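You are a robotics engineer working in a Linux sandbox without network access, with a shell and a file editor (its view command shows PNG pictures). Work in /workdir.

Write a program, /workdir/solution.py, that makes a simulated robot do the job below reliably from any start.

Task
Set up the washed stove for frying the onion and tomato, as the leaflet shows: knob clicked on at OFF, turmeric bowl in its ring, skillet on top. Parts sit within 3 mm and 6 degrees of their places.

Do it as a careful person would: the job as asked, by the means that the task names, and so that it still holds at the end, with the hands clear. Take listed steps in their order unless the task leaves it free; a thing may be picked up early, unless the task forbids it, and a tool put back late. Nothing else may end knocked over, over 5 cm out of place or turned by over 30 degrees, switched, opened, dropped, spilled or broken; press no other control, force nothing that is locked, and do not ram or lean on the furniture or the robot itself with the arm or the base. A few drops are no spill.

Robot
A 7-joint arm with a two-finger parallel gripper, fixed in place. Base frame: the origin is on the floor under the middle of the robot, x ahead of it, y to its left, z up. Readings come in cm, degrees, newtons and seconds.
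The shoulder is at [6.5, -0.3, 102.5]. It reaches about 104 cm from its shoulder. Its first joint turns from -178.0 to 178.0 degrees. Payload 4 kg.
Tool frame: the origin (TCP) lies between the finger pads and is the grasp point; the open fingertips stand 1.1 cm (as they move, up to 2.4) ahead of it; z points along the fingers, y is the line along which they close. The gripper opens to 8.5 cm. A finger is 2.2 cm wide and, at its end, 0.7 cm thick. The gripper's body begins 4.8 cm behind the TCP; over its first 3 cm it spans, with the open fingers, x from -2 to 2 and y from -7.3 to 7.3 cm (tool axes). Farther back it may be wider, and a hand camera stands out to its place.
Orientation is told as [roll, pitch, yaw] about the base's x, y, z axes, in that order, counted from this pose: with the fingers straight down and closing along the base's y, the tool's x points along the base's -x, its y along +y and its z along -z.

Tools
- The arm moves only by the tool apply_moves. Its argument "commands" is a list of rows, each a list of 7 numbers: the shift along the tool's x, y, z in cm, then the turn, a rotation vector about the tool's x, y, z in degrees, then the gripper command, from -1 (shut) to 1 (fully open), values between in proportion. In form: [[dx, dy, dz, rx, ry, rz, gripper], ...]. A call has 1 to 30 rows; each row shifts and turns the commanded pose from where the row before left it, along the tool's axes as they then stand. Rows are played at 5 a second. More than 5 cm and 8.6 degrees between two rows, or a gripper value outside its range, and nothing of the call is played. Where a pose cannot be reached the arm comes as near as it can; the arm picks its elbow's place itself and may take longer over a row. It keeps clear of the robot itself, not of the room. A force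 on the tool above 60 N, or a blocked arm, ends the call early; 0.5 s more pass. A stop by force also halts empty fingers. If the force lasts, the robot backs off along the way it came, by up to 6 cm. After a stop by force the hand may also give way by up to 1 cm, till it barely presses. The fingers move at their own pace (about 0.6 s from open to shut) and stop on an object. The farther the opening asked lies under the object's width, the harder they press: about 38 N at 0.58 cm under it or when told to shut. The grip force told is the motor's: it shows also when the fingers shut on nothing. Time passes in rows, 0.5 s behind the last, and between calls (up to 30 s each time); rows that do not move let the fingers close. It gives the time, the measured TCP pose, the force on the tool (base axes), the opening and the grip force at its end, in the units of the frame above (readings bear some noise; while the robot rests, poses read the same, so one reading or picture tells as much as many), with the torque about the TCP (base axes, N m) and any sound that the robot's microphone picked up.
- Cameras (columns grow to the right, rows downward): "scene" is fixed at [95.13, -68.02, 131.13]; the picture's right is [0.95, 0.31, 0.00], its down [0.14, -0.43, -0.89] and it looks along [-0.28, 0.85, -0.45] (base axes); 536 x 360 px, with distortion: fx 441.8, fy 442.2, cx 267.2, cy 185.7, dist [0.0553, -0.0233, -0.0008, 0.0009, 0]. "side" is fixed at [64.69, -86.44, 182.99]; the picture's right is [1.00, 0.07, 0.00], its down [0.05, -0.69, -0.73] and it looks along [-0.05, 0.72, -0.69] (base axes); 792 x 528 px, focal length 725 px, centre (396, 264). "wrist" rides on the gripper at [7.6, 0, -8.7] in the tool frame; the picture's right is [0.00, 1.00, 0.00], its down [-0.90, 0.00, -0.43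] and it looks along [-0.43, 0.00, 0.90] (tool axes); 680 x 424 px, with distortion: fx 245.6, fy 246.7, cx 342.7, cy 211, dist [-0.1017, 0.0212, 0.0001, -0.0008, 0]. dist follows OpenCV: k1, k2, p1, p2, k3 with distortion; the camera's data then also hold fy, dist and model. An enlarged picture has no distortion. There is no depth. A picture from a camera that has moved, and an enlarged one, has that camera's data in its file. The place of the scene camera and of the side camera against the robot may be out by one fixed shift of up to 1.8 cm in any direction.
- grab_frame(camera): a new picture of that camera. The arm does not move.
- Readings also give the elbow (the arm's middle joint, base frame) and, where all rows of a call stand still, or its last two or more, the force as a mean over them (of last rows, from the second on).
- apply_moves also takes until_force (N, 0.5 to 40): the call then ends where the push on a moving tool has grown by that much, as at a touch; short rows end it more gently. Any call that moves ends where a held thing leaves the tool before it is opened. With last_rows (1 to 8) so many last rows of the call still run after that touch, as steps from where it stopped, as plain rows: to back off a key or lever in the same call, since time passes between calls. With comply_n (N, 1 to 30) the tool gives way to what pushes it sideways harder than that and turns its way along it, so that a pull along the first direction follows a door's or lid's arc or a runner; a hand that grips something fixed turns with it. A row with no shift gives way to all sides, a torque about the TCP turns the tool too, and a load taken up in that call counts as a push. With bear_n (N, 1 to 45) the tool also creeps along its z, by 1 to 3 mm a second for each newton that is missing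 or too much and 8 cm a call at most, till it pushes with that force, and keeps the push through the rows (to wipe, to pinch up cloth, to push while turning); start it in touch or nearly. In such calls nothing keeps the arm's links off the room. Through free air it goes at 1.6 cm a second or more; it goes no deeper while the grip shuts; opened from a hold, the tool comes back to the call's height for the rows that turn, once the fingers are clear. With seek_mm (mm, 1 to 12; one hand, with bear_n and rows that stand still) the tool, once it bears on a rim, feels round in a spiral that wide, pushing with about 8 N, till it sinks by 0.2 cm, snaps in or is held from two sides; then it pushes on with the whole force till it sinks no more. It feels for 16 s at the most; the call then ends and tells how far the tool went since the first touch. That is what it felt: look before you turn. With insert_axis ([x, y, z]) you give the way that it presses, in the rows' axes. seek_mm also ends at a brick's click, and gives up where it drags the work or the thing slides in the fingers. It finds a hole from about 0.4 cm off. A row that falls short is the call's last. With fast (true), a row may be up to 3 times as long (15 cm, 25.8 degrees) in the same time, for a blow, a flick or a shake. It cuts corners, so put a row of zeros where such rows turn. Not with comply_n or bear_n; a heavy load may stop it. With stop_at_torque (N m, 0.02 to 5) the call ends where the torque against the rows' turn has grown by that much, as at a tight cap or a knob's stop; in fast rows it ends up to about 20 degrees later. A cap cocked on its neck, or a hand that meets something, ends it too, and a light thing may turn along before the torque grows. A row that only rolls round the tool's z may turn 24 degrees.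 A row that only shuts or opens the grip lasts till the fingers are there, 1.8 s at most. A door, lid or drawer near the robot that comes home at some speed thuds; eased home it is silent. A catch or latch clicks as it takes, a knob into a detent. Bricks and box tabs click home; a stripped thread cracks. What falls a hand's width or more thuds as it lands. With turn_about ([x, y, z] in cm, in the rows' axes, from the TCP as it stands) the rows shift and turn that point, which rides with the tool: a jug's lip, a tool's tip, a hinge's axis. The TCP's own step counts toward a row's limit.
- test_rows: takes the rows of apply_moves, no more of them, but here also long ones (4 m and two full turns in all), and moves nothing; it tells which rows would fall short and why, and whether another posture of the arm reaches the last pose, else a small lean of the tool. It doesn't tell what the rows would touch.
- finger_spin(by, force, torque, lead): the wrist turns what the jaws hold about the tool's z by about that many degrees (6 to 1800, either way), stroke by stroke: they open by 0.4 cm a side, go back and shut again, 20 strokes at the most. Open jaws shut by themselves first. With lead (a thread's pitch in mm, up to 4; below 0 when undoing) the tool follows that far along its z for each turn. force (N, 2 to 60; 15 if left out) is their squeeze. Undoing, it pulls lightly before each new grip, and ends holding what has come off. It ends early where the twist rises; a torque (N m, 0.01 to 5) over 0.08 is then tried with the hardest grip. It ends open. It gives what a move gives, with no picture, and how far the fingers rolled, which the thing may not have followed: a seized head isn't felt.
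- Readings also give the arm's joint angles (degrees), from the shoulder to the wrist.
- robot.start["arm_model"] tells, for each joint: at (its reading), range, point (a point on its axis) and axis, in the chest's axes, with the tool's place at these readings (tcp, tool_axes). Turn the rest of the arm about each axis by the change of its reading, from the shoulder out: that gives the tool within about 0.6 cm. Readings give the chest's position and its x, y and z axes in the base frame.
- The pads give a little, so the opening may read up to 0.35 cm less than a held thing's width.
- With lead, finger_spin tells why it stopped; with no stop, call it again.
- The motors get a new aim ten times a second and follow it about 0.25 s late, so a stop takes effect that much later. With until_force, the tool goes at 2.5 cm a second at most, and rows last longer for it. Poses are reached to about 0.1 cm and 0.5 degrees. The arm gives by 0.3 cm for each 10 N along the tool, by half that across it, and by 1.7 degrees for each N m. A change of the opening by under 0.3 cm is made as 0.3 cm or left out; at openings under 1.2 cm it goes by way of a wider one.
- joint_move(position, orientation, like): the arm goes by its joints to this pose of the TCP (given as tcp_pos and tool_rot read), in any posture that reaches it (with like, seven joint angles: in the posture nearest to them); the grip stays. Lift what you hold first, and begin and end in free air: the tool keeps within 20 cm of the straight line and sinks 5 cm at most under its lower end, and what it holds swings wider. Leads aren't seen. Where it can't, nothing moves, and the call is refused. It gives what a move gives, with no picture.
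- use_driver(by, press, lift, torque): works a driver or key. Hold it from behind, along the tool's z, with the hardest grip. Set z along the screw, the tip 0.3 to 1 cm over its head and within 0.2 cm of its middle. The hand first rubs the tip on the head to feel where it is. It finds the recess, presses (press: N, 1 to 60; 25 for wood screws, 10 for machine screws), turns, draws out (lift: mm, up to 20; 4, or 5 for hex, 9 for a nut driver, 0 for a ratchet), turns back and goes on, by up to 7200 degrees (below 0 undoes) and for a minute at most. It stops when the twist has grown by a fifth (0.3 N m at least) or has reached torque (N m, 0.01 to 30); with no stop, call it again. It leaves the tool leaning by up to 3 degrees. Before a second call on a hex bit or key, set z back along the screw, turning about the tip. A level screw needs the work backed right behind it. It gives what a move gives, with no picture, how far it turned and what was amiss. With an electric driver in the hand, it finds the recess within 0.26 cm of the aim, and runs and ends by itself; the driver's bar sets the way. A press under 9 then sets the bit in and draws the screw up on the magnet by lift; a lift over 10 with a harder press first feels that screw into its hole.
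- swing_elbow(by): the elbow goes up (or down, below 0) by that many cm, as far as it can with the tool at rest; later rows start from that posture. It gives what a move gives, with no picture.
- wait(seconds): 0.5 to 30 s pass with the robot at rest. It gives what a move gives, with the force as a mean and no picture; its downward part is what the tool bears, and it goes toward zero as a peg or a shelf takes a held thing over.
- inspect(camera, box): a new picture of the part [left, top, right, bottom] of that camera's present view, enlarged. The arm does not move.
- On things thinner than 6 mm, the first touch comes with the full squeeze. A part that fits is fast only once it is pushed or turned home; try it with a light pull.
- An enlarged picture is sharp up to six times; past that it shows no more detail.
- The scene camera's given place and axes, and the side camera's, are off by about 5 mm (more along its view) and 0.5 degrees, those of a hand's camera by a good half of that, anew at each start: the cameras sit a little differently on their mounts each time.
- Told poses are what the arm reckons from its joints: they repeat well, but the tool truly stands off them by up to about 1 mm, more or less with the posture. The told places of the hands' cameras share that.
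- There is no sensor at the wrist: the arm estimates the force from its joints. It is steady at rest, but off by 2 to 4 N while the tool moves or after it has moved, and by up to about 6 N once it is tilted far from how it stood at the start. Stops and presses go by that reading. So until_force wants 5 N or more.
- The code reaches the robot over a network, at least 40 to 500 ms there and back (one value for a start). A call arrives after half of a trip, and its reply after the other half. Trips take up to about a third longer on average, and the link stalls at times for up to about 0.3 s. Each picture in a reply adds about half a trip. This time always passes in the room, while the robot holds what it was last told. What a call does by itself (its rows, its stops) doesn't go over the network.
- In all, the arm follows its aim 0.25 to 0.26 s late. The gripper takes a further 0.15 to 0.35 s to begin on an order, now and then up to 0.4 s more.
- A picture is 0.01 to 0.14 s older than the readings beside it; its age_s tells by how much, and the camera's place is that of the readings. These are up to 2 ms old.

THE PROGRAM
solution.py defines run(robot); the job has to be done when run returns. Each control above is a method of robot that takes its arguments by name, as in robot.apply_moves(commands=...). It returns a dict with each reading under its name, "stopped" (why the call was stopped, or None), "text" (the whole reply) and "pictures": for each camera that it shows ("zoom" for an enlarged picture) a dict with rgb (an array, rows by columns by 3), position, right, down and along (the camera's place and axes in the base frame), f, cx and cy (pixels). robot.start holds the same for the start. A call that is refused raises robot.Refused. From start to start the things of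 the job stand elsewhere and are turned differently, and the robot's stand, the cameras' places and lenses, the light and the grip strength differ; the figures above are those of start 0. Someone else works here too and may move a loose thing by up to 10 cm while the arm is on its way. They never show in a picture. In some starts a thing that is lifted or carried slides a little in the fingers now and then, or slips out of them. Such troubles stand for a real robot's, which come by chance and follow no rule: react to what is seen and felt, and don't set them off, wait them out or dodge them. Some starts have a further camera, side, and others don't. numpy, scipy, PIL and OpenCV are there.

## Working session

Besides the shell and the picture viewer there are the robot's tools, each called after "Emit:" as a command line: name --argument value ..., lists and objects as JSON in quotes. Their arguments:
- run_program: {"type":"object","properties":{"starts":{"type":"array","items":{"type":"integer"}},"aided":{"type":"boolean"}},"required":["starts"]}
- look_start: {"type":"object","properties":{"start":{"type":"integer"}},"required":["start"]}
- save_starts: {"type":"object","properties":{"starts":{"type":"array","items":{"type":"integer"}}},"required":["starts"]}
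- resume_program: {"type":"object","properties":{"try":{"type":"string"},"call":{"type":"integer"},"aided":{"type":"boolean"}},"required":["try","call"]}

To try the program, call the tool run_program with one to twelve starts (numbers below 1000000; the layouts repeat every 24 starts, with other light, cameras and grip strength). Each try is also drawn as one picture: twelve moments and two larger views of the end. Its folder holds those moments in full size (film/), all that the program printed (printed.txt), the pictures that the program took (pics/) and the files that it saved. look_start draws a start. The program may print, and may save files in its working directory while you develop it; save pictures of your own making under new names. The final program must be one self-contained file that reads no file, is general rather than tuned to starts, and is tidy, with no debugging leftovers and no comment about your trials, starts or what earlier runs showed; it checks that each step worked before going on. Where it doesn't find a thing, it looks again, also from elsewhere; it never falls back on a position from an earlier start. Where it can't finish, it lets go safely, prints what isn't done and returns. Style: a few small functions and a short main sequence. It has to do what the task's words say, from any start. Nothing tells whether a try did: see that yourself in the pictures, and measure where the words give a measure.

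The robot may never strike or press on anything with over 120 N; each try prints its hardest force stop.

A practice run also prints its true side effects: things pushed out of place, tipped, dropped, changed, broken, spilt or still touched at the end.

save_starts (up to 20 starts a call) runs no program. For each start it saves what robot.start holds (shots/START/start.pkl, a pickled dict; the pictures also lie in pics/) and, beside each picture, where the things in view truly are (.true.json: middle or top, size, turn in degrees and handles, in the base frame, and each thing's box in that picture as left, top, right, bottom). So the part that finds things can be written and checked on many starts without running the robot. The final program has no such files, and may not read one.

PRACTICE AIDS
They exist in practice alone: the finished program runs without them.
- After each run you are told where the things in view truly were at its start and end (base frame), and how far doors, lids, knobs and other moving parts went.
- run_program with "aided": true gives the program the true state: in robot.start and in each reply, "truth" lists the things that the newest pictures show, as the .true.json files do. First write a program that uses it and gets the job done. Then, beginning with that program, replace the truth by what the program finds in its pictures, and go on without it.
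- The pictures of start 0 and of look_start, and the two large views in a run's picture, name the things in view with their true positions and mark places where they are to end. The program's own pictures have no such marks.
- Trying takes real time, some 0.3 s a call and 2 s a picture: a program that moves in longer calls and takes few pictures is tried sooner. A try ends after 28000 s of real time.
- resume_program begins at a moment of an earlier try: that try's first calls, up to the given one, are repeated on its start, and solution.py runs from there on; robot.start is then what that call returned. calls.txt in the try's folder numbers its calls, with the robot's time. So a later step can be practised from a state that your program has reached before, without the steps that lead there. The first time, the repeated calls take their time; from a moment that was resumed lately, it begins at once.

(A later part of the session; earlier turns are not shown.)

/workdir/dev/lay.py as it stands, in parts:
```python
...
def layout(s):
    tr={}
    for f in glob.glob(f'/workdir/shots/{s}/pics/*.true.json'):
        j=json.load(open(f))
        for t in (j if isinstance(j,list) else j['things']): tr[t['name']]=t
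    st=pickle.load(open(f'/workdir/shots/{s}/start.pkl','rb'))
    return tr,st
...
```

View /workdir/start0/pics/000_side.png

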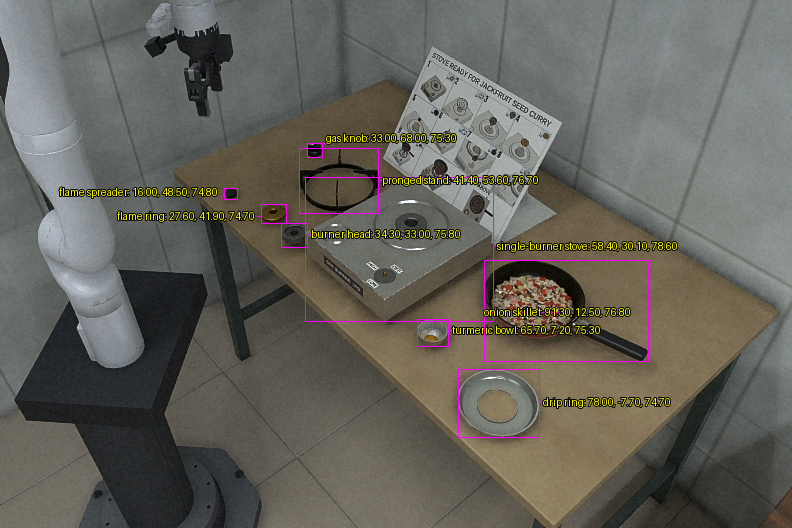

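```bash
cd /workdir/dev && cat off.py lay.py t8.py; cut -c1-220 ../runs/014_start4/log.txt; ls ../runs/014_start4; head -5 ../runs/014_start4/calls.txt | cut -c1-300; nproc
```

```text
import pickle,glob,sys,time
exec(''.join(open('/workdir/dev/'+f).read() for f in ('p1_motion.py','p2_shapes.py','p3_vision.py','p4_plan.py')))
def load(s): return pickle.load(open(glob.glob(f'/workdir/runs/0*_start{s}/views.pkl')[-1],'rb'))
GOOD=[2,12,14,18,23,6,25,37,46]
def mk(v,mount=np.eye(4)): return View(v['pic'],v['tool'],v['gap'],mount)
def true_stove(v):
    t=v['truth']['single-burner stove']; return pose([*t['centre'][:2],82],t['yaw'])@pose((0,2.4,0))
def overlay(view,items,size=None):
    im=np.clip(255*(view.rgb/255)**.8,0,255).astype(np.uint8)[:,:,::-1].copy(); im[view.free<.5,0]|=32
    for shape,T in items:
        seen,px,ac,f=view.edges(shape,T,.06); uv=view.project(place(T,shape.points[seen]))
        for u,k in zip(uv,f): cv2.circle(im,tuple(np.clip(u*16,-1e6,1e6).astype(int)),14,(0,255,0) if k else (0,0,255),-1,cv2.LINE_AA,4)
    return cv2.resize(im,size or (680,424),interpolation=cv2.INTER_AREA)
def sheet(ims,cols,out='/workdir/view/a.png'):
    while len(ims)%cols: ims.append(ims[0]*0)
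    cv2.imwrite(out,np.vstack([np.hstack(ims[i:i+cols]) for i in range(0,len(ims),cols)]))
np.set_printoptions(suppress=True,linewidth=170,precision=2)
from ba2 import *
import json
def layout(s):
    tr={}
    for f in glob.glob(f'/workdir/shots/{s}/pics/*.true.json'):
        j=json.load(open(f))
        for t in (j if isinstance(j,list) else j['things']): tr[t['name']]=t
    st=pickle.load(open(f'/workdir/shots/{s}/start.pkl','rb'))
    return tr,st
if __name__=='__main__':
  for s in range(24):
    tr,st=layout(s); S=true_stove({'truth':tr}); sh=np.add(st["chest position"], st["arm_model"]["point"][1])
    o=f'{s:2d} sh{sh.round(0)} r{norm(S[:2,3]-sh[:2]):.0f} b{np.degrees(np.arctan2(S[1,3],S[0,3]-6.5)):.0f} y{angles(S)[0]:.0f} |'
    for n in ['burner head','flame ring','flame spreader','gas knob','pronged stand','turmeric bowl','drip ring','onion skillet']:
        if n not in tr: o+=' -- '; continue
        T=true_pose(tr[n]); p=place(inv(S),T[:3,3]); o+=f' {p[0]:4.0f},{p[1]:3.0f} r{norm(T[:2,3]-sh[:2]):.0f}'
    print(o, [k for k in tr if 'leaf' in k or 'sheet' in k])
  print(st['arm_model']['range'], tr.keys())
from lay import *
class R: pass
TN={p.name:p.name for p in PARTS}; TN['skillet']='onion skillet'
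def desc(arm,g,T): 
    t=T@g.tool; return f"{arm.twist(t):4.0f}/{np.degrees(np.arccos(-t[2,2])):2.0f}"
def sim(s,rng=None):
    tr,st=layout(s); r=R(); r.start=st; arm=Arm(r); S=true_stove({'truth':tr})
    places={p:true_pose(tr[TN[p.name]]) for p in PARTS}; o=f'{s:2d}'
    for p in PARTS:
        T=places.pop(p); g=Ground(S,places); o+=' |'
        for k in range(3):
            w=choose(arm,g,p,S,T)
            if w is None: o+=' NONE'; break
            o+=desc(arm,w[0],T)+('>'+desc(arm,w[0],w[1]).split('/')[0].strip() if w[2] else '~'+str(round(w[1][2,3]))); T=w[1]
            if w[2]: break
        places[p]=S@p.seat
    return o
if __name__=='__main__':
    for s in range(24): print(sim(s))
    #2 grab_frame stop=None F=None {'taken': ''}
    #3 apply_moves stop=None F=[3.8, 0.4, -0.2] {"joints allow a turn about the tool's z of": [250.0, -200.0]}
    #4 inspect stop=None F=None {'1.83 times; it has an f, cx and cy of its own': ''}
    #5 apply_moves stop=None F=[3.0, 0.8, -0.9] {"joints allow a turn about the tool's z of": [290.0, -80.0]}
    #6 inspect stop=None F=None {'1.36 times; it has an f, cx and cy of its own': ''}
    #7 apply_moves stop=None F=[1.6, 2.5, -0.3] {"joints allow a turn about the tool's z of": [120.0, -280.0]}
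    #8 inspect stop=None F=None {'1.52 times; it has an f, cx and cy of its own': ''}
    #9 apply_moves stop=None F=[2.4, 1.5, -2.8] {"joints allow a turn about the tool's z of": [290.0, -210.0]}
    #10 inspect stop=None F=None {'1.67 times; it has an f, cx and cy of its own': ''}
    #11 apply_moves stop=None F=[1.1, 0.6, -3.4] {"joints allow a turn about the tool's z of": [290.0, -220.0]}
    #12 apply_moves stop=None F=[2.3, 2.8, 0.3] {"joints allow a turn about the tool's z of": [30.0, -330.0]}
    #13 inspect stop=None F=None {'1.25 times; it has an f, cx and cy of its own': ''}
    #14 inspect stop=None F=None {'1.83 times; it has an f, cx and cy of its own': ''}
stove True err [ 0.1  -0.04  0.11] yaw -0.4 truetilt 0 mount [ 0.03  0.   -0.86 -0.37  0.11  0.03]
    #15 apply_moves stop=None F=[2.9, 0.5, -1.9] {"joints allow a turn about the tool's z of": [40.0, -10.0]}
    #16 inspect stop=None F=None {'1.14 times; it has an f, cx and cy of its own': ''}
  #16 survey v7 ['stan', 'ring', 'bowl!32.5', 'knob', 'spre']
    #17 apply_moves stop=None F=[2.3, 1.4, -2.2] {"joints allow a turn about the tool's z of": [60.0, -280.0]}
    #18 inspect stop=None F=None {'1.14 times; it has an f, cx and cy of its own': ''}
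  #18 survey v8 ['ring']
    #19 apply_moves stop=None F=[2.5, -0.5, -2.5] {"joints allow a turn about the tool's z of": [100.0, -280.0]}
    #20 inspect stop=None F=None {'1.14 times; it has an f, cx and cy of its own': ''}
  #20 survey v9 ['stan', 'ring', 'ring', 'head', 'bowl', 'spre']
    #21 apply_moves stop=None F=[2.4, 0.6, -2.6] {"joints allow a turn about the tool's z of": [80.0, -270.0]}
    #22 inspect stop=None F=None {'1.14 times; it has an f, cx and cy of its own': ''}
  #22 survey v10 ['ring', 'bowl']
DRIP RING t=56 None
    #23 apply_moves stop=None F=[3.3, 0.8, -3.3] {"joints allow a turn about the tool's z of": [80.0, -260.0]}
    #24 inspect stop=None F=None {'1.14 times; it has an f, cx and cy of its own': ''}
  #24 survey v11 ['ring', 'bowl']
DRIP RING t=60 None
    #25 apply_moves stop=None F=[-0.6, 1.4, -2.7] {"joints allow a turn about the tool's z of": [80.0, -260.0]}
    #26 inspect stop=None F=None {'1.14 times; it has an f, cx and cy of its own': ''}
  #26 survey v12 ['ring', 'bowl']
DRIP RING t=62 None
    #27 apply_moves stop=None F=[1.3, -0.2, -2.6] {"joints allow a turn about the tool's z of": [70.0, -280.0]}
    #28 inspect stop=None F=None {'1.14 times; it has an f, cx and cy of its own': ''}
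  #28 survey v13 ['ring', 'bowl']
DRIP RING t=66 final=True twist 5>-4 tilt 32
    #29 apply_moves stop=None F=[2.6, 2.1, -1.1] {"joints allow a turn about the tool's z of": [20.0, -340.0]}
    #30 inspect stop=None F=None {'1.86 times; it has an f, cx and cy of its own': ''}
    #31 apply_moves stop=None F=[3.2, 4.0, -0.9] {"joints allow a turn about the tool's z of": [20.0, -340.0]}
    #32 apply_moves stop=None F=[3.3, 3.4, -0.9] {"joints allow a turn about the tool's z of": [20.0, -340.0]}
    #33 apply_moves stop=None F=[2.1, 2.9, -0.7] {"joints allow a turn about the tool's z of": [20.0, -340.0]}
    #34 apply_moves stop=None F=[1.3, 1.8, -0.8] {"joints allow a turn about the tool's z of": [20.0, -340.0]}
  #34 pick True v14 q=0.84/1 gap 0.35 err [0.1  0.22 0.12] yaw 0.0 truetilt 1 vs plan [ 0.    0.01 -0.02 -0.06  0.31  0.07]
    #35 apply_moves stop=None F=[1.5, 3.9, -2.0] {"joints allow a turn about the tool's z of": [20.0, -340.0]}
    #36 apply_moves stop=None F=[2.0, 3.2, -4.5] {"joints allow a turn about the tool's z of": [20.0, -350.0]}
  #36 carry True gap 0.35
    #37 inspect stop=None F=None {'1.63 times; it has an f, cx and cy of its own': ''}
  #37 hand ('v15 q=0.85/4', array([-0.2 , -0.12,  0.15, -0.53, -1.02, -0.  ]), 'err [-0.02  0.07  0.3 ] yaw 0.0 truetilt 1')
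    #38 apply_moves stop=None F=[3.1, 3.2, -4.0] {"joints allow a turn about the tool's z of": [20.0, -350.0]}
    #39 apply_moves stop=None F=[2.6, 2.1, -3.3] {"joints allow a turn about the tool's z of": [20.0, -350.0]}
    #40 apply_moves stop=None F=[3.4, 2.7, -3.0] {"joints allow a turn about the tool's z of": [20.0, -350.0]}
    #41 inspect stop=None F=None {'1.65 times; it has an f, cx and cy of its own': ''}
  #41 hand ('v16 q=0.88/1', array([-0.  ,  0.03, -0.05, -0.09,  0.07,  0.  ]), 'err [-0.05  0.12  0.05] yaw 0.0 truetilt 0')
    #42 apply_moves stop=None F=[2.5, 2.8, -1.2] {"joints allow a turn about the tool's z of": [20.0, -350.0]}
    #43 apply_moves stop=None F=[3.1, 2.0, -1.1] {"joints allow a turn about the tool's z of": [20.0, -350.0]}
    #44 apply_moves stop=None F=[3.0, 2.0, -1.1] {"joints allow a turn about the tool's z of": [20.0, -350.0]}
    #45 apply_moves stop=None F=[1.5, 3.3, 0.8] {"joints allow a turn about the tool's z of": [20.0, -350.0]}
  #45 put True [ 0.01 -0.02  0.35 -0.44  0.14 -0.21] F [1.5, 3.3, 0.8]
    #46 apply_moves stop=None F=[2.4, 2.8, -0.9] {"joints allow a turn about the tool's z of": [20.0, -350.0]}
    #47 apply_moves stop=None F=[2.8, 0.6, -1.7] {"joints allow a turn about the tool's z of": [20.0, -350.0]}
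    #48 apply_moves stop=None F=[2.5, 2.0, -2.1] {"joints allow a turn about the tool's z of": [20.0, -340.0]}
    #49 apply_moves stop=None F=[4.5, 1.0, -1.7] {"joints allow a turn about the tool's z of": [300.0, -300.0]}
    #50 inspect stop=None F=None {'3.06 times; it has an f, cx and cy of its own': ''}
  #50 seated True v17 q=0.95/1 [-0.05 -0.09  0.1  -0.55  0.14  0.  ] | true [0.17 0.08 0.  ] err [-0.18 -0.01  0.2 ] yaw 0.0 truetilt 0
    #51 apply_moves stop=None F=[2.9, -0.6, -0.8] {"joints allow a turn about the tool's z of": [80.0, 0.0]}
    #52 inspect stop=None F=None {'1.14 times; it has an f, cx and cy of its own': ''}
  #52 survey v18 ['stan', 'ring', 'head', 'bowl', 'spre']
BURNER HEAD t=113 final=True twist -28>2 tilt 0
    #53 apply_moves stop=None F=[4.6, 1.9, -1.0] {"joints allow a turn about the tool's z of": [30.0, -360.0]}
    #54 inspect stop=None F=None {'3.39 times; it has an f, cx and cy of its own': ''}
    #55 apply_moves stop=None F=[3.9, 0.5, -0.6] {"joints allow a turn about the tool's z of": [30.0, -360.0]}
    #56 apply_moves stop=None F=[3.6, 0.6, -0.7] {"joints allow a turn about the tool's z of": [30.0, -360.0]}
    #57 apply_moves stop=None F=[3.2, 0.3, -0.5] {"joints allow a turn about the tool's z of": [30.0, -360.0]}
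    #58 apply_moves stop=None F=[3.3, 1.2, 0.1] {"joints allow a turn about the tool's z of": [30.0, -360.0]}
    #59 apply_moves stop=None F=[2.8, 1.6, 0.2] {"joints allow a turn about the tool's z of": [30.0, -360.0]}
  #59 pick True v19 q=0.98/1 gap 5.61 err [0.06 0.12 0.11] yaw 0.0 truetilt 0 vs plan [0.03 0.01 0.02 0.22 0.06 0.2 ]
    #60 apply_moves stop=None F=[1.8, 1.9, -2.1] {"joints allow a turn about the tool's z of": [30.0, -360.0]}
    #61 apply_moves stop=None F=[2.5, 2.5, -1.9] {"joints allow a turn about the tool's z of": [10.0, -330.0]}
  #61 carry True gap 5.61
    #62 inspect stop=None F=None {'3.07 times; it has an f, cx and cy of its own': ''}
  #62 hand ('v20 q=0.95/1', array([ 0.02, -0.03, -0.03,  0.28,  0.06,  0.  ]), 'err [-0.02  0.1   0.12] yaw 0.0 truetilt 1')
    #63 apply_moves stop=None F=[1.8, 2.3, -1.6] {"joints allow a turn about the tool's z of": [10.0, -340.0]}
    #64 apply_moves stop=None F=[1.0, 2.2, -1.8] {"joints allow a turn about the tool's z of": [10.0, -340.0]}
    #65 inspect stop=None F=None {'3.07 times; it has an f, cx and cy of its own': ''}
  #65 hand ('v21 q=0.93/1', array([-0.02,  0.03,  0.09,  0.05,  0.14,  0.  ]), 'err [0.02 0.04 0.12] yaw 0.0 truetilt 0')
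    #66 apply_moves stop=None F=[0.8, 1.9, -1.4] {"joints allow a turn about the tool's z of": [20.0, -330.0]}
    #67 apply_moves stop=stopped in row 11: the force on the tool changed by as much as was asked; the commanded pose now lies on the r F=[1.1, 1.5, -0.2] {"joints allow a turn about the tool's z of": [20.0, -340.0], 'st
  #68 put True [ 0.01  0.05  1.88 -0.02  0.05 -0.01] F [0.6, 1.4, -0.3]
    #69 apply_moves stop=None F=[1.2, 1.5, 0.9] {"joints allow a turn about the tool's z of": [20.0, -340.0]}
    #70 apply_moves stop=None F=[2.4, 1.8, -1.1] {"joints allow a turn about the tool's z of": [10.0, -340.0]}
    #71 apply_moves stop=None F=[2.7, -0.2, -0.1] {"joints allow a turn about the tool's z of": [10.0, -340.0]}
    #72 apply_moves stop=None F=[3.7, -0.9, -2.5] {"joints allow a turn about the tool's z of": [310.0, -310.0]}
    #73 inspect stop=None F=None {'4.60 times; it has an f, cx and cy of its own': ''}
  #73 seated True v22 q=0.91/1 [-0.09 -0.11  0.11 -0.45  0.11 -0.  ] | true [0.1  0.01 0.  ] err [-0.11  0.01  0.22] yaw 0.0 truetilt 0
    #74 apply_moves stop=None F=[2.2, 0.2, -4.4] {"joints allow a turn about the tool's z of": [310.0, -310.0]}
    #75 apply_moves stop=None F=[2.9, -1.2, -1.4] {"joints allow a turn about the tool's z of": [140.0, -220.0]}
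    #76 inspect stop=None F=None {'1.14 times; it has an f, cx and cy of its own': ''}
  #76 survey v23 ['stan', 'ring', 'knob!0.7', 'spre']
FLAME RING t=162 final=True twist -0>2 tilt 0
    #77 apply_moves stop=None F=[3.4, 0.8, -0.1] {"joints allow a turn about the tool's z of": [230.0, -230.0]}
    #78 inspect stop=None F=None {'3.40 times; it has an f, cx and cy of its own': ''}
    #79 apply_moves stop=None F=[4.0, 2.1, -0.1] {"joints allow a turn about the tool's z of": [230.0, -230.0]}
    #80 apply_moves stop=None F=[4.1, 2.0, 0.4] {"joints allow a turn about the tool's z of": [230.0, -230.0]}
    #81 apply_moves stop=None F=[2.2, -0.3, -0.3] {"joints allow a turn about the tool's z of": [230.0, -230.0]}
    #82 apply_moves stop=None F=[2.4, 0.3, -0.7] {"joints allow a turn about the tool's z of": [230.0, -230.0]}
  #82 pick True v24 q=0.96/1 gap 5.81 err [0.06 0.1  0.13] yaw 0.0 truetilt 0 vs plan [ 0.03  0.    0.02 -0.12 -0.27  0.  ]
    #83 apply_moves stop=None F=[2.3, 1.8, -2.3] {"joints allow a turn about the tool's z of": [230.0, -230.0]}
    #84 apply_moves stop=None F=[-0.6, 1.7, -1.2] {"joints allow a turn about the tool's z of": [190.0, -190.0]}
  #84 carry True gap 5.81
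    #85 inspect stop=None F=None {'3.14 times; it has an f, cx and cy of its own': ''}
  #85 hand ('v25 q=0.90/1', array([ 0.05,  0.  ,  0.  , -0.  , -0.03,  0.  ]), 'err [0.07 0.03 0.12] yaw 0.0 truetilt 0')
    #86 apply_moves stop=None F=[0.0, 2.1, -1.5] {"joints allow a turn about the tool's z of": [190.0, -190.0]}
    #87 apply_moves stop=None F=[-0.6, 1.0, -1.3] {"joints allow a turn about the tool's z of": [190.0, -190.0]}
    #88 apply_moves stop=None F=[0.1, 1.3, -0.6] {"joints allow a turn about the tool's z of": [190.0, -190.0]}
    #89 inspect stop=None F=None {'3.14 times; it has an f, cx and cy of its own': ''}
  #89 hand ('v26 q=0.91/1', array([-0.  ,  0.02,  0.02,  0.04, -0.02, -0.  ]), 'err [0.08 0.08 0.2 ] yaw 0.0 truetilt 1')
    #90 apply_moves stop=None F=[2.7, 2.6, -2.2] {"joints allow a turn about the tool's z of": [190.0, -190.0]}
    #91 apply_moves stop=None F=[2.6, 2.7, -2.2] {"joints allow a turn about the tool's z of": [190.0, -190.0]}
    #92 apply_moves stop=None F=[2.8, 2.3, -2.1] {"joints allow a turn about the tool's z of": [190.0, -190.0]}
    #93 apply_moves stop=stopped in row 13: the force on the tool changed by as much as was asked; the commanded pose now lies on the r F=[3.1, 2.9, 0.4] {"joints allow a turn about the tool's z of": [190.0, -190.0], 'st
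  #94 put True [ 0.02  0.01  0.07 -0.12  0.02  0.29] F [3.1, 2.9, -0.1]
    #95 apply_moves stop=None F=[3.5, 3.0, -0.2] {"joints allow a turn about the tool's z of": [190.0, -190.0]}
< truncated lines 180-366 >
...t the shoulder); short by 0.4 cm and 1.0 degrees)', "joints allow a turn about
    #265 inspect stop=None F=None {'1.16 times; it has an f, cx and cy of its own': ''}
  #265 hand ('v57 q=0.82/1', array([ 0.05,  0.02, -0.02,  0.01, -0.02,  0.15]), 'err [ 0.09 -0.01  0.17] yaw -0.0 truetilt 1')
    #266 apply_moves stop=None F=[2.9, 1.3, -0.9] {"joints allow a turn about the tool's z of": [0.0, -350.0]}
    #267 apply_moves stop=None F=[2.9, 1.4, -1.0] {'out of reach, approached as far as the arm can': 'row 1 (row 1: joint 7 at its end (1 is at the shoulder); short by 0.4 cm and 2.0 degrees)', "joints allow a turn about
    #268 apply_moves stop=None F=[2.9, 1.1, -1.4] {"joints allow a turn about the tool's z of": [0.0, -350.0]}
    #269 inspect stop=None F=None {'1.16 times; it has an f, cx and cy of its own': ''}
  #269 hand ('v58 q=0.81/1', array([-0.  , -0.01,  0.03,  0.01,  0.1 ,  0.  ]), 'err [ 0.07 -0.08  0.13] yaw 0.4 truetilt 1')
    #270 apply_moves stop=None F=[3.1, 1.1, -1.4] {'out of reach, approached as far as the arm can': 'row 1 (row 1: joint 7 at its end (1 is at the shoulder); short by 0.5 cm and 1.0 degrees)', "joints allow a turn about
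    #272 apply_moves stop=None F=[1.9, 0.6, -2.5] {"joints allow a turn about the tool's z of": [0.0, -350.0]}
    #273 apply_moves stop=None F=[1.9, 0.6, -2.4] {'out of reach, approached as far as the arm can': 'row 1 (row 1: joint 7 at its end (1 is at the shoulder); short by 0.4 cm and 1.0 degrees)', "joints allow a turn about
    #274 apply_moves stop=None F=[1.3, 2.2, 1.4] {"joints allow a turn about the tool's z of": [0.0, -350.0]}
  #275 put True [ 0.06 -0.01  0.05 -0.17 -0.42  0.35] F [1.4, 2.3, 1.3]
    #276 apply_moves stop=None F=[0.8, 2.0, -0.9] {"joints allow a turn about the tool's z of": [0.0, -350.0]}
    #277 apply_moves stop=None F=[0.6, 1.3, -1.1] {'out of reach, approached as far as the arm can': 'row 3 (row 3: joint 7 at its end (1 is at the shoulder); short by 0.7 cm and 0.0 degrees)', "joints allow a turn about
    #279 apply_moves stop=None F=[1.0, 0.0, 0.0] {'out of reach, approached as far as the arm can': 'row 1 (row 1: joint 7 at its end (1 is at the shoulder); short by 2.0 cm and 1.0 degrees)', "joints allow a turn about 
    #281 apply_moves stop=None F=[2.4, 0.1, -2.4] {"joints allow a turn about the tool's z of": [80.0, -290.0]}
    #282 inspect stop=None F=None {'2.50 times; it has an f, cx and cy of its own': ''}
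  #282 seated False v59 q=0.86/1 [-0.29  0.    0.07 -0.04  0.37  0.22] | true [-0.03  0.03  0.  ] err [-0.17 -0.07  0.18] yaw -0.2 truetilt 0
    #283 apply_moves stop=None F=[1.4, 1.1, -1.8] {"joints allow a turn about the tool's z of": [70.0, -280.0]}
    #284 inspect stop=None F=None {'1.14 times; it has an f, cx and cy of its own': ''}
  #284 survey v60 ['stan']
PRONGED STAND t=528 final=True twist -31>-31 tilt 0
    #285 apply_moves stop=None F=[0.5, 2.4, 0.8] {"joints allow a turn about the tool's z of": [0.0, -350.0]}
    #287 inspect stop=None F=None {'1.34 times; it has an f, cx and cy of its own': ''}
    #288 apply_moves stop=None F=[1.0, 0.7, 0.1] {'out of reach, approached as far as the arm can': 'row 2 (row 2: joint 7 at its end (1 is at the shoulder); short by 0.5 cm and 1.0 degrees)', "joints allow a turn about 
    #290 apply_moves stop=None F=[1.3, 0.4, -0.6] {'out of reach, approached as far as the arm can': 'row 1 (row 1: joint 7 at its end (1 is at the shoulder); short by 0.4 cm and 1.0 degrees)', "joints allow a turn about
    #292 apply_moves stop=None F=[1.6, 1.3, -0.9] {'out of reach, approached as far as the arm can': 'row 1 (row 1: joint 7 at its end (1 is at the shoulder); short by 0.3 cm and 1.0 degrees)', "joints allow a turn about
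    #294 apply_moves stop=None F=[1.5, 1.5, 1.2] {"joints allow a turn about the tool's z of": [0.0, -350.0]}
    #295 apply_moves stop=None F=[1.5, 0.5, 1.0] {"joints allow a turn about the tool's z of": [0.0, -350.0]}
  #295 pick True v61 q=0.88/1 gap 0.40 err [ 0.02 -0.05  0.05] yaw -0.1 truetilt 0 vs plan [ 0.16  0.11 -0.07 -0.17 -0.08  0.48]
    #296 apply_moves stop=None F=[1.3, 1.5, 0.9] {'out of reach, approached as far as the arm can': 'row 1 (row 1: joint 7 at its end (1 is at the shoulder); short by 1.1 cm and 1.0 degrees)', "joints allow a turn about 
    #298 apply_moves stop=None F=[2.4, 2.3, -2.6] {'out of reach, approached as far as the arm can': 'row 1 (row 1: joint 7 at its end (1 is at the shoulder); short by 1.1 cm and 0.0 degrees)', "joints allow a turn about
  #299 carry False gap 0.40
    #300 inspect stop=None F=None {'1.16 times; it has an f, cx and cy of its own': ''}
  #300 hand ('v62 q=0.84/1', array([ 0.05, -0.06,  0.04,  0.05, -0.03,  0.48]), 'err [-0.   -0.08  0.09] yaw -0.1 truetilt 0')
    #301 apply_moves stop=None F=[2.5, 0.7, -3.7] {'out of reach, approached as far as the arm can': 'row 2 (row 2: joint 7 at its end (1 is at the shoulder); short by 0.3 cm and 1.0 degrees)', "joints allow a turn about
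    #303 apply_moves stop=None F=[2.0, 0.2, -4.4] {'out of reach, approached as far as the arm can': 'row 1 (row 1: joint 7 at its end (1 is at the shoulder); short by 0.5 cm and 1.0 degrees)', "joints allow a turn about
    #305 apply_moves stop=None F=[2.5, 0.4, -4.2] {'out of reach, approached as far as the arm can': 'row 1 (row 1: joint 7 at its end (1 is at the shoulder); short by 0.4 cm and 1.0 degrees)', "joints allow a turn about
    #307 inspect stop=None F=None {'1.16 times; it has an f, cx and cy of its own': ''}
  #307 hand ('v63 q=0.82/1', array([ 0.04,  0.02, -0.01, -0.02, -0.04,  0.03]), 'err [0.03 0.01 0.15] yaw 0.4 truetilt 1')
    #308 apply_moves stop=None F=[2.8, 0.2, -4.8] {"joints allow a turn about the tool's z of": [0.0, -350.0]}
    #310 apply_moves stop=None F=[2.6, -0.1, -4.5] {"joints allow a turn about the tool's z of": [0.0, -350.0]}
    #311 apply_moves stop=None F=[2.1, 0.0, -3.6] {"joints allow a turn about the tool's z of": [0.0, -350.0]}
    #312 inspect stop=None F=None {'1.16 times; it has an f, cx and cy of its own': ''}
  #312 hand ('v64 q=0.82/1', array([ 0.01, -0.01,  0.01,  0.04,  0.18,  0.02]), 'err [0.12 0.07 0.17] yaw 0.1 truetilt 1')
    #313 apply_moves stop=None F=[2.0, 0.0, -3.7] {'out of reach, approached as far as the arm can': 'row 1 (row 1: joint 7 at its end (1 is at the shoulder); short by 0.3 cm and 1.0 degrees)', "joints allow a turn about
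    #315 apply_moves stop=None F=[2.2, 0.5, -3.6] {"joints allow a turn about the tool's z of": [0.0, -350.0]}
    #316 apply_moves stop=None F=[2.3, 0.5, -3.6] {"joints allow a turn about the tool's z of": [0.0, -350.0]}
    #317 apply_moves stop=None F=[2.0, 0.9, 0.6] {"joints allow a turn about the tool's z of": [0.0, -350.0]}
  #318 put True [-0.08  0.02  0.08 -0.14 -0.02  0.03] F [2.0, 0.9, 0.6]
    #319 apply_moves stop=None F=[2.1, 1.5, -1.8] {"joints allow a turn about the tool's z of": [0.0, -350.0]}
    #320 apply_moves stop=None F=[3.1, 0.7, -1.0] {'out of reach, approached as far as the arm can': 'row 3 (row 3: joint 7 at its end (1 is at the shoulder); short by 0.9 cm and 0.0 degrees)', "joints allow a turn about
    #322 apply_moves stop=None F=[1.5, 1.0, 0.2] {'out of reach, approached as far as the arm can': 'row 1 (row 1: joint 7 at its end (1 is at the shoulder); short by 3.1 cm and 0.0 degrees)', "joints allow a turn about 
    #324 apply_moves stop=None F=[3.9, 0.6, -1.7] {"joints allow a turn about the tool's z of": [80.0, -290.0]}
    #325 inspect stop=None F=None {'2.49 times; it has an f, cx and cy of its own': ''}
  #325 seated False v65 q=0.82/1 [-0.27 -0.13  0.09 -0.05  0.33 -0.04] | true [-0.02 -0.17  0.  ] err [-0.15 -0.    0.19] yaw -0.4 truetilt 0
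    #326 apply_moves stop=None F=[1.7, 1.5, -2.7] {"joints allow a turn about the tool's z of": [60.0, -280.0]}
    #327 inspect stop=None F=None {'1.14 times; it has an f, cx and cy of its own': ''}
  #327 survey v66 ['stan']
PRONGED STAND t=595 final=True twist -31>-31 tilt 0
    #328 apply_moves stop=None F=[0.6, 1.0, -0.4] {"joints allow a turn about the tool's z of": [0.0, -350.0]}
    #330 inspect stop=None F=None {'1.31 times; it has an f, cx and cy of its own': ''}
    #331 apply_moves stop=None F=[2.5, 1.1, 0.1] {'out of reach, approached as far as the arm can': 'row 2 (row 2: joint 7 at its end (1 is at the shoulder); short by 0.6 cm and 1.0 degrees)', "joints allow a turn about 
    #333 apply_moves stop=None F=[2.3, 0.6, 0.3] {'out of reach, approached as far as the arm can': 'row 1 (row 1: joint 7 at its end (1 is at the shoulder); short by 0.5 cm and 1.0 degrees)', "joints allow a turn about 
    #335 apply_moves stop=None F=[3.1, 0.1, 0.6] {'out of reach, approached as far as the arm can': 'row 1 (row 1: joint 7 at its end (1 is at the shoulder); short by 0.4 cm and 2.0 degrees)', "joints allow a turn about 
    #337 apply_moves stop=None F=[3.1, 2.0, 1.0] {'out of reach, approached as far as the arm can': 'row 5 (row 5: joint 7 at its end (1 is at the shoulder); short by 0.5 cm and 1.0 degrees)', "joints allow a turn about 
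    #339 apply_moves stop=None F=[3.1, 2.0, 1.0] {"joints allow a turn about the tool's z of": [0.0, -350.0]}
    #340 apply_moves stop=None F=[2.1, 1.8, 0.5] {'out of reach, approached as far as the arm can': 'row 3 (row 3: joint 7 at its end (1 is at the shoulder); short by 1.1 cm and 0.0 degrees)', "joints allow a turn about 
  #341 pick False v67 q=0.85/1 gap 1.96 err [0.03 0.03 0.07] yaw -0.3 truetilt 0 vs plan False
    #342 apply_moves stop=None F=[1.3, 1.1, 1.5] {'out of reach, approached as far as the arm can': 'row 1 (row 1: joint 7 at its end (1 is at the shoulder); short by 2.2 cm and 1.0 degrees)', "joints allow a turn about 
    #344 apply_moves stop=None F=[2.7, 0.6, -0.6] {"joints allow a turn about the tool's z of": [60.0, -280.0]}
    #345 inspect stop=None F=None {'1.14 times; it has an f, cx and cy of its own': ''}
  #345 survey v68 ['stan']
PRONGED STAND t=625 final=True twist -31>-31 tilt 0
    #346 apply_moves stop=None F=[2.0, 3.2, -0.9] {"joints allow a turn about the tool's z of": [0.0, -350.0]}
    #348 inspect stop=None F=None {'1.32 times; it has an f, cx and cy of its own': ''}
    #349 apply_moves stop=None F=[3.1, 1.3, 0.1] {'out of reach, approached as far as the arm can': 'row 2 (row 2: joint 7 at its end (1 is at the shoulder); short by 0.5 cm and 2.0 degrees)', "joints allow a turn about 
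    #351 apply_moves stop=None F=[2.3, 1.2, -0.9] {'out of reach, approached as far as the arm can': 'row 1 (row 1: joint 7 at its end (1 is at the shoulder); short by 0.4 cm and 1.0 degrees)', "joints allow a turn about
    #353 apply_moves stop=None F=[0.5, 1.1, -0.2] {'out of reach, approached as far as the arm can': 'row 1 (row 1: joint 7 at its end (1 is at the shoulder); short by 0.4 cm and 1.0 degrees)', "joints allow a turn about
    #355 apply_moves stop=None F=[0.9, 3.7, 0.1] {"joints allow a turn about the tool's z of": [0.0, -350.0]}
    #356 apply_moves stop=None F=[0.6, 3.2, 0.3] {"joints allow a turn about the tool's z of": [0.0, -350.0]}
  #356 pick True v69 q=0.87/1 gap 0.40 err [ 0.05 -0.06  0.06] yaw -0.3 truetilt 0 vs plan [ 0.15  0.07 -0.11  0.03 -0.29  0.54]
    #357 apply_moves stop=None F=[0.8, 3.4, 0.4] {'out of reach, approached as far as the arm can': 'row 1 (row 1: joint 7 at its end (1 is at the shoulder); short by 1.1 cm and 1.0 degrees)', "joints allow a turn about 
  #358 carry False gap 0.40
    #359 inspect stop=None F=None {'1.16 times; it has an f, cx and cy of its own': ''}
  #359 hand ('v70 q=0.85/1', array([ 0.05, -0.03, -0.01,  0.12, -0.17,  0.5 ]), 'err [0.07 0.03 0.06] yaw 0.4 truetilt 0')
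    #360 apply_moves stop=None F=[1.7, 2.7, -2.1] {'out of reach, approached as far as the arm can': 'row 3 (row 3: joint 7 at its end (1 is at the shoulder); short by 0.8 cm and 1.0 degrees)', "joints allow a turn about
    #362 apply_moves stop=None F=[3.2, 1.8, -2.5] {'out of reach, approached as far as the arm can': 'row 2 (row 2: joint 7 at its end (1 is at the shoulder); short by 0.8 cm and 1.0 degrees)', "joints allow a turn about
    #364 apply_moves stop=None F=[2.3, 1.0, -1.0] {"joints allow a turn about the tool's z of": [0.0, -350.0]}
    #365 inspect stop=None F=None {'1.16 times; it has an f, cx and cy of its own': ''}
  #365 hand ('v71 q=0.82/1', array([-0.02,  0.  , -0.  , -0.03,  0.2 ,  0.03]), 'err [0.05 0.01 0.17] yaw -0.0 truetilt 1')
    #366 apply_moves stop=None F=[2.1, 1.1, -1.0] {'out of reach, approached as far as the arm can': 'row 1 (row 1: joint 7 at its end (1 is at the shoulder); short by 0.6 cm and 1.0 degrees)', "joints allow a turn about
    #368 apply_moves stop=None F=[3.0, -0.7, -0.5] {"joints allow a turn about the tool's z of": [0.0, -350.0]}
    #369 apply_moves stop=None F=[2.7, 0.3, 0.4] {"joints allow a turn about the tool's z of": [0.0, -350.0]}
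    #370 inspect stop=None F=None {'1.16 times; it has an f, cx and cy of its own': ''}
  #370 hand ('v72 q=0.83/1', array([-0.05, -0.02,  0.02,  0.04, -0.18, -0.01]), 'err [ 0.03 -0.04  0.14] yaw -0.1 truetilt 0')
    #371 apply_moves stop=None F=[2.6, 0.3, 0.4] {'out of reach, approached as far as the arm can': 'row 1 (row 1: joint 7 at its end (1 is at the shoulder); short by 0.5 cm and 1.0 degrees)', "joints allow a turn about 
    #373 apply_moves stop=None F=[2.8, 0.3, -1.1] {"joints allow a turn about the tool's z of": [0.0, -350.0]}
    #374 apply_moves stop=None F=[2.5, 0.5, -1.3] {"joints allow a turn about the tool's z of": [0.0, -350.0]}
    #375 apply_moves stop=None F=[0.5, -0.5, 3.9] {"joints allow a turn about the tool's z of": [0.0, -350.0]}
  #376 put True [-0.02  0.08  0.06  0.03  0.12  0.26] F [0.5, -0.5, 4.0]
    #377 apply_moves stop=None F=[0.9, 1.0, -0.1] {"joints allow a turn about the tool's z of": [0.0, -350.0]}
    #378 apply_moves stop=None F=[0.9, 1.0, 0.6] {'out of reach, approached as far as the arm can': 'row 3 (row 3: joint 7 at its end (1 is at the shoulder); short by 1.1 cm and 1.0 degrees)', "joints allow a turn about 
    #380 apply_moves stop=None F=[2.3, 1.8, 0.6] {'out of reach, approached as far as the arm can': 'row 1 (row 1: joint 7 at its end (1 is at the shoulder); short by 3.1 cm and 0.0 degrees)', "joints allow a turn about 
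    #382 apply_moves stop=None F=[2.3, -0.1, -3.4] {"joints allow a turn about the tool's z of": [80.0, -290.0]}
    #383 inspect stop=None F=None {'2.48 times; it has an f, cx and cy of its own': ''}
  #383 seated False v73 q=0.83/6 [-0.34 -0.    0.07 -0.04  0.33  0.19] | true [-0.03  0.03  0.  ] err [-0.21 -0.07  0.18] yaw -0.2 truetilt 0
    #384 apply_moves stop=None F=[3.3, 0.8, -1.9] {"joints allow a turn about the tool's z of": [60.0, -290.0]}
calls 384 time 687.7
calls.txt
film
film.png
log.txt
pics
printed.txt
solution.py
views.pkl
1 5.7 s joint_move
2 6.2 s grab_frame
3 9.2 s apply_moves
4 9.6 s inspect
5 13.2 s apply_moves
2
```

```bash
cd /workdir/dev && cat > t10.py <<'E'
from lay import *
tr,st=layout(0); m=st['arm_model']
for k,v in m.items(): print(k,np.round(v,2).tolist())
E
python3 t10.py; python3 lay.py | cut -c1-170
```

```text
at [60.98, 4.11, -0.39, 88.93, 0.02, 86.95, 118.56]
range [[-175.0, 175.0], [-126.0, 126.0], [-175.0, 175.0], [2.0, 145.0], [-175.0, 175.0], [-117.0, 117.0], [-175.0, 175.0]]
point [[6.0, 0.0, -12.84], [6.47, -0.26, 0.0], [7.76, 0.75, 20.98], [7.93, 2.37, 41.97], [17.34, 20.95, 40.86], [22.39, 30.24, 40.3], [22.38, 30.25, 23.56]]
axis [[0.0, 0.0, 1.0], [-0.87, 0.49, 0.0], [-0.03, -0.06, -1.0], [-0.88, 0.48, 0.0], [-0.48, -0.88, 0.05], [-0.88, 0.48, 0.0], [0.0, -0.0, 1.0]]
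 0 sh[  6.  -0. 102.] r62 b31 y-45 |  -19,-17 r43  -30,-16 r47  -43,-19 r50  -45,  6 r73  -29,  2 r64   21,-13 r60   41,-15 r72   29,  8 r81 []
 1 sh[  6.  -0. 102.] r72 b29 y-45 |  -21,-15 r54  -36,-11 r61  -30,-19 r51  -52,-12 r66  -29,  4 r74   23,-12 r72   42,-16 r82   31,  5 r91 []
 2 sh[  6.  -0. 102.] r69 b43 y-44 |  -16,-25 r46  -30,-19 r57  -40,-20 r62  -45,-10 r72  -27,  1 r74   24,-15 r61   38,-17 r67   31,  4 r81 []
 3 sh[  7.  -0. 102.] r72 b37 y-44 |  -23,-10 r62  -27,-21 r53  -17,-23 r49  -43, -7 r71  -34, 10 r84   24,-19 r63   38,-19 r72   27,  2 r83 []
 4 sh[  7.  -0. 102.] r67 b27 y-46 |  -19,-19 r45  -32,-23 r43  -28,-13 r52  -48, -1 r69  -28,  0 r65   19,-22 r58   39,-20 r74   27,  6 r84 []
 5 sh[  6.  -0. 102.] r62 b35 y-45 |  -19,-17 r45  -30,-15 r50  -39,-17 r52  -40, -9 r60  -27,  8 r71   20,-15 r55   36,-14 r66   31,  8 r81 []
 6 sh[  6.  -0. 102.] r66 b36 y-45 |  -45,-23 r55  -32,-16 r54  -44, -7 r67  -45, 13 r86  -26,  5 r72   23, -9 r66   40,-15 r72   27,  8 r82 []
 7 sh[  6.  -0. 102.] r66 b27 y-43 |  -20,-20 r42  -30,-12 r50  -49,-15 r53  -46,  5 r71  -26,  5 r67   18,-22 r57   34,-19 r72   30,  4 r85 []
 8 sh[  6.  -0. 102.] r67 b23 y-44 |  -20,-15 r47  -29,-12 r50  -32,-18 r44  -46,  4 r69  -27,  8 r70   23,-12 r69   40,-18 r79   31,  4 r87 []
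 9 sh[  6.  -1. 102.] r59 b30 y-44 |  -24,-12 r45  -38,-10 r52  -33,-22 r39  -47, -5 r60  -28,  5 r64   19,-12 r57   31,-17 r62   27,  6 r77 ['leaflet']
10 sh[  6.  -0. 102.] r69 b28 y-45 |  -22,-18 r48  -37,-21 r48  -47,  0 r72  -38,  4 r73  -24, -3 r63   22, -7 r73   41,-14 r81   27,  8 r88 []
11 sh[  7.  -0. 102.] r60 b29 y-45 |  -43, -7 r57  -20, -9 r49  -50,-11 r58  -48,  2 r68  -30, 11 r70   20, -7 r62   37,-10 r71   27, 11 r81 []
12 sh[  7.   0. 102.] r64 b32 y-44 |  -19,-13 r49  -33,-20 r46  -47, -6 r63  -48,-18 r54  -27,  3 r65   26,-12 r65   41,-14 r74   35,  6 r85 []
13 sh[  6.  -1. 102.] r72 b28 y-45 |  -36,-19 r52  -18,-23 r45  -49, -3 r72  -27,-21 r48  -25,  2 r71   23,-14 r70   41,-16 r82   30,  5 r89 []
14 sh[  7.   0. 102.] r55 b30 y-36 |  -53, -6 r54  -33, -5 r47  -47, 14 r69  -42, -6 r48  -30, 15 r65   20,-20 r51   38,-21 r66   31,  7 r77 []
15 sh[  7.  -0. 102.] r60 b25 y-45 |  -20,-15 r41  -29,-12 r45  -41,-14 r47  -44, -7 r55  -28,  8 r65   20,-17 r57   35,-16 r69   26,  7 r79 []
16 sh[  6.  -1. 102.] r66 b30 y-45 |  -19, -7 r58  -31,-20 r47  -31, -9 r57  -39,-10 r59  -30, 12 r78   21,-10 r66   49,-13 r83   27, 10 r86 []
17 sh[  6.  -1. 102.] r61 b25 y-44 |  -29,-18 r40  -26, -9 r48  -40, -6 r55  -44,  6 r68  -26,  7 r64   20,-12 r61   39,-15 r74   31,  4 r81 []
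18 sh[  6.  -0. 102.] r65 b38 y-39 |  -22,-15 r49  -35,-12 r55  -37, 21 r87  -40, -1 r67  -26,  6 r69   19,-13 r60   39,-19 r70   31,  5 r82 []
19 sh[  7.   0. 102.] r63 b23 y-42 |  -20,-10 r47  -30,-12 r45  -50,  7 r68  -44, -4 r55  -26, 11 r67   26,-13 r68   42,-13 r81   28,  8 r85 []
20 sh[  6.   0. 102.] r65 b35 y-46 |  -22,-13 r53  -37,-15 r56  -18, -4 r61  -40, -4 r68  -28, 10 r77   20,-15 r58   39,-12 r72   31,  9 r84 []
21 sh[  6.  -0. 102.] r64 b32 y-45 |  -19,-18 r44  -29,-20 r45  -41,-12 r57  -49, -8 r64  -28,  4 r68   20,-19 r55   37,-18 r68   31,  5 r81 []
22 sh[  6.  -0. 102.] r70 b42 y-43 |  -22,-24 r49  -34,-22 r56  -35,-13 r64  -46,-12 r71  -27,  5 r77   26,-17 r62   45,-22 r70   28,  1 r79 []
23 sh[  6.  -0. 102.] r66 b22 y-45 |  -21,-18 r43  -33,-18 r44   -8,-23 r42  -43,-16 r48  -27,  4 r65   20,-12 r66   43,-18 r81   28,  6 r86 []
[[-175.0, 175.0], [-126.0, 126.0], [-175.0, 175.0], [2.0, 145.0], [-175.0, 175.0], [-117.0, 117.0], [-175.0, 175.0]] dict_keys(['single-burner stove', 'drip ring', 'burneTraceback (most recent call last):
  File "/workdir/dev/t10.py", line 3, in <module>
    for k,v in m.items(): print(k,np.round(v,2).tolist())
                                  ~~~~~~~~^^^^^
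    return _wrapfunc(a, 'round', decimals=decimals, out=out)
    return _wrapit(obj, method, *args, **kwds)
    result = getattr(arr, method)(*args, **kwds)
numpy._core._exceptions._UFuncOutputCastingError: Cannot cast ufunc 'multiply' output from dtype('float64') to dtype('bool') with casting rule 'same_kind'
```

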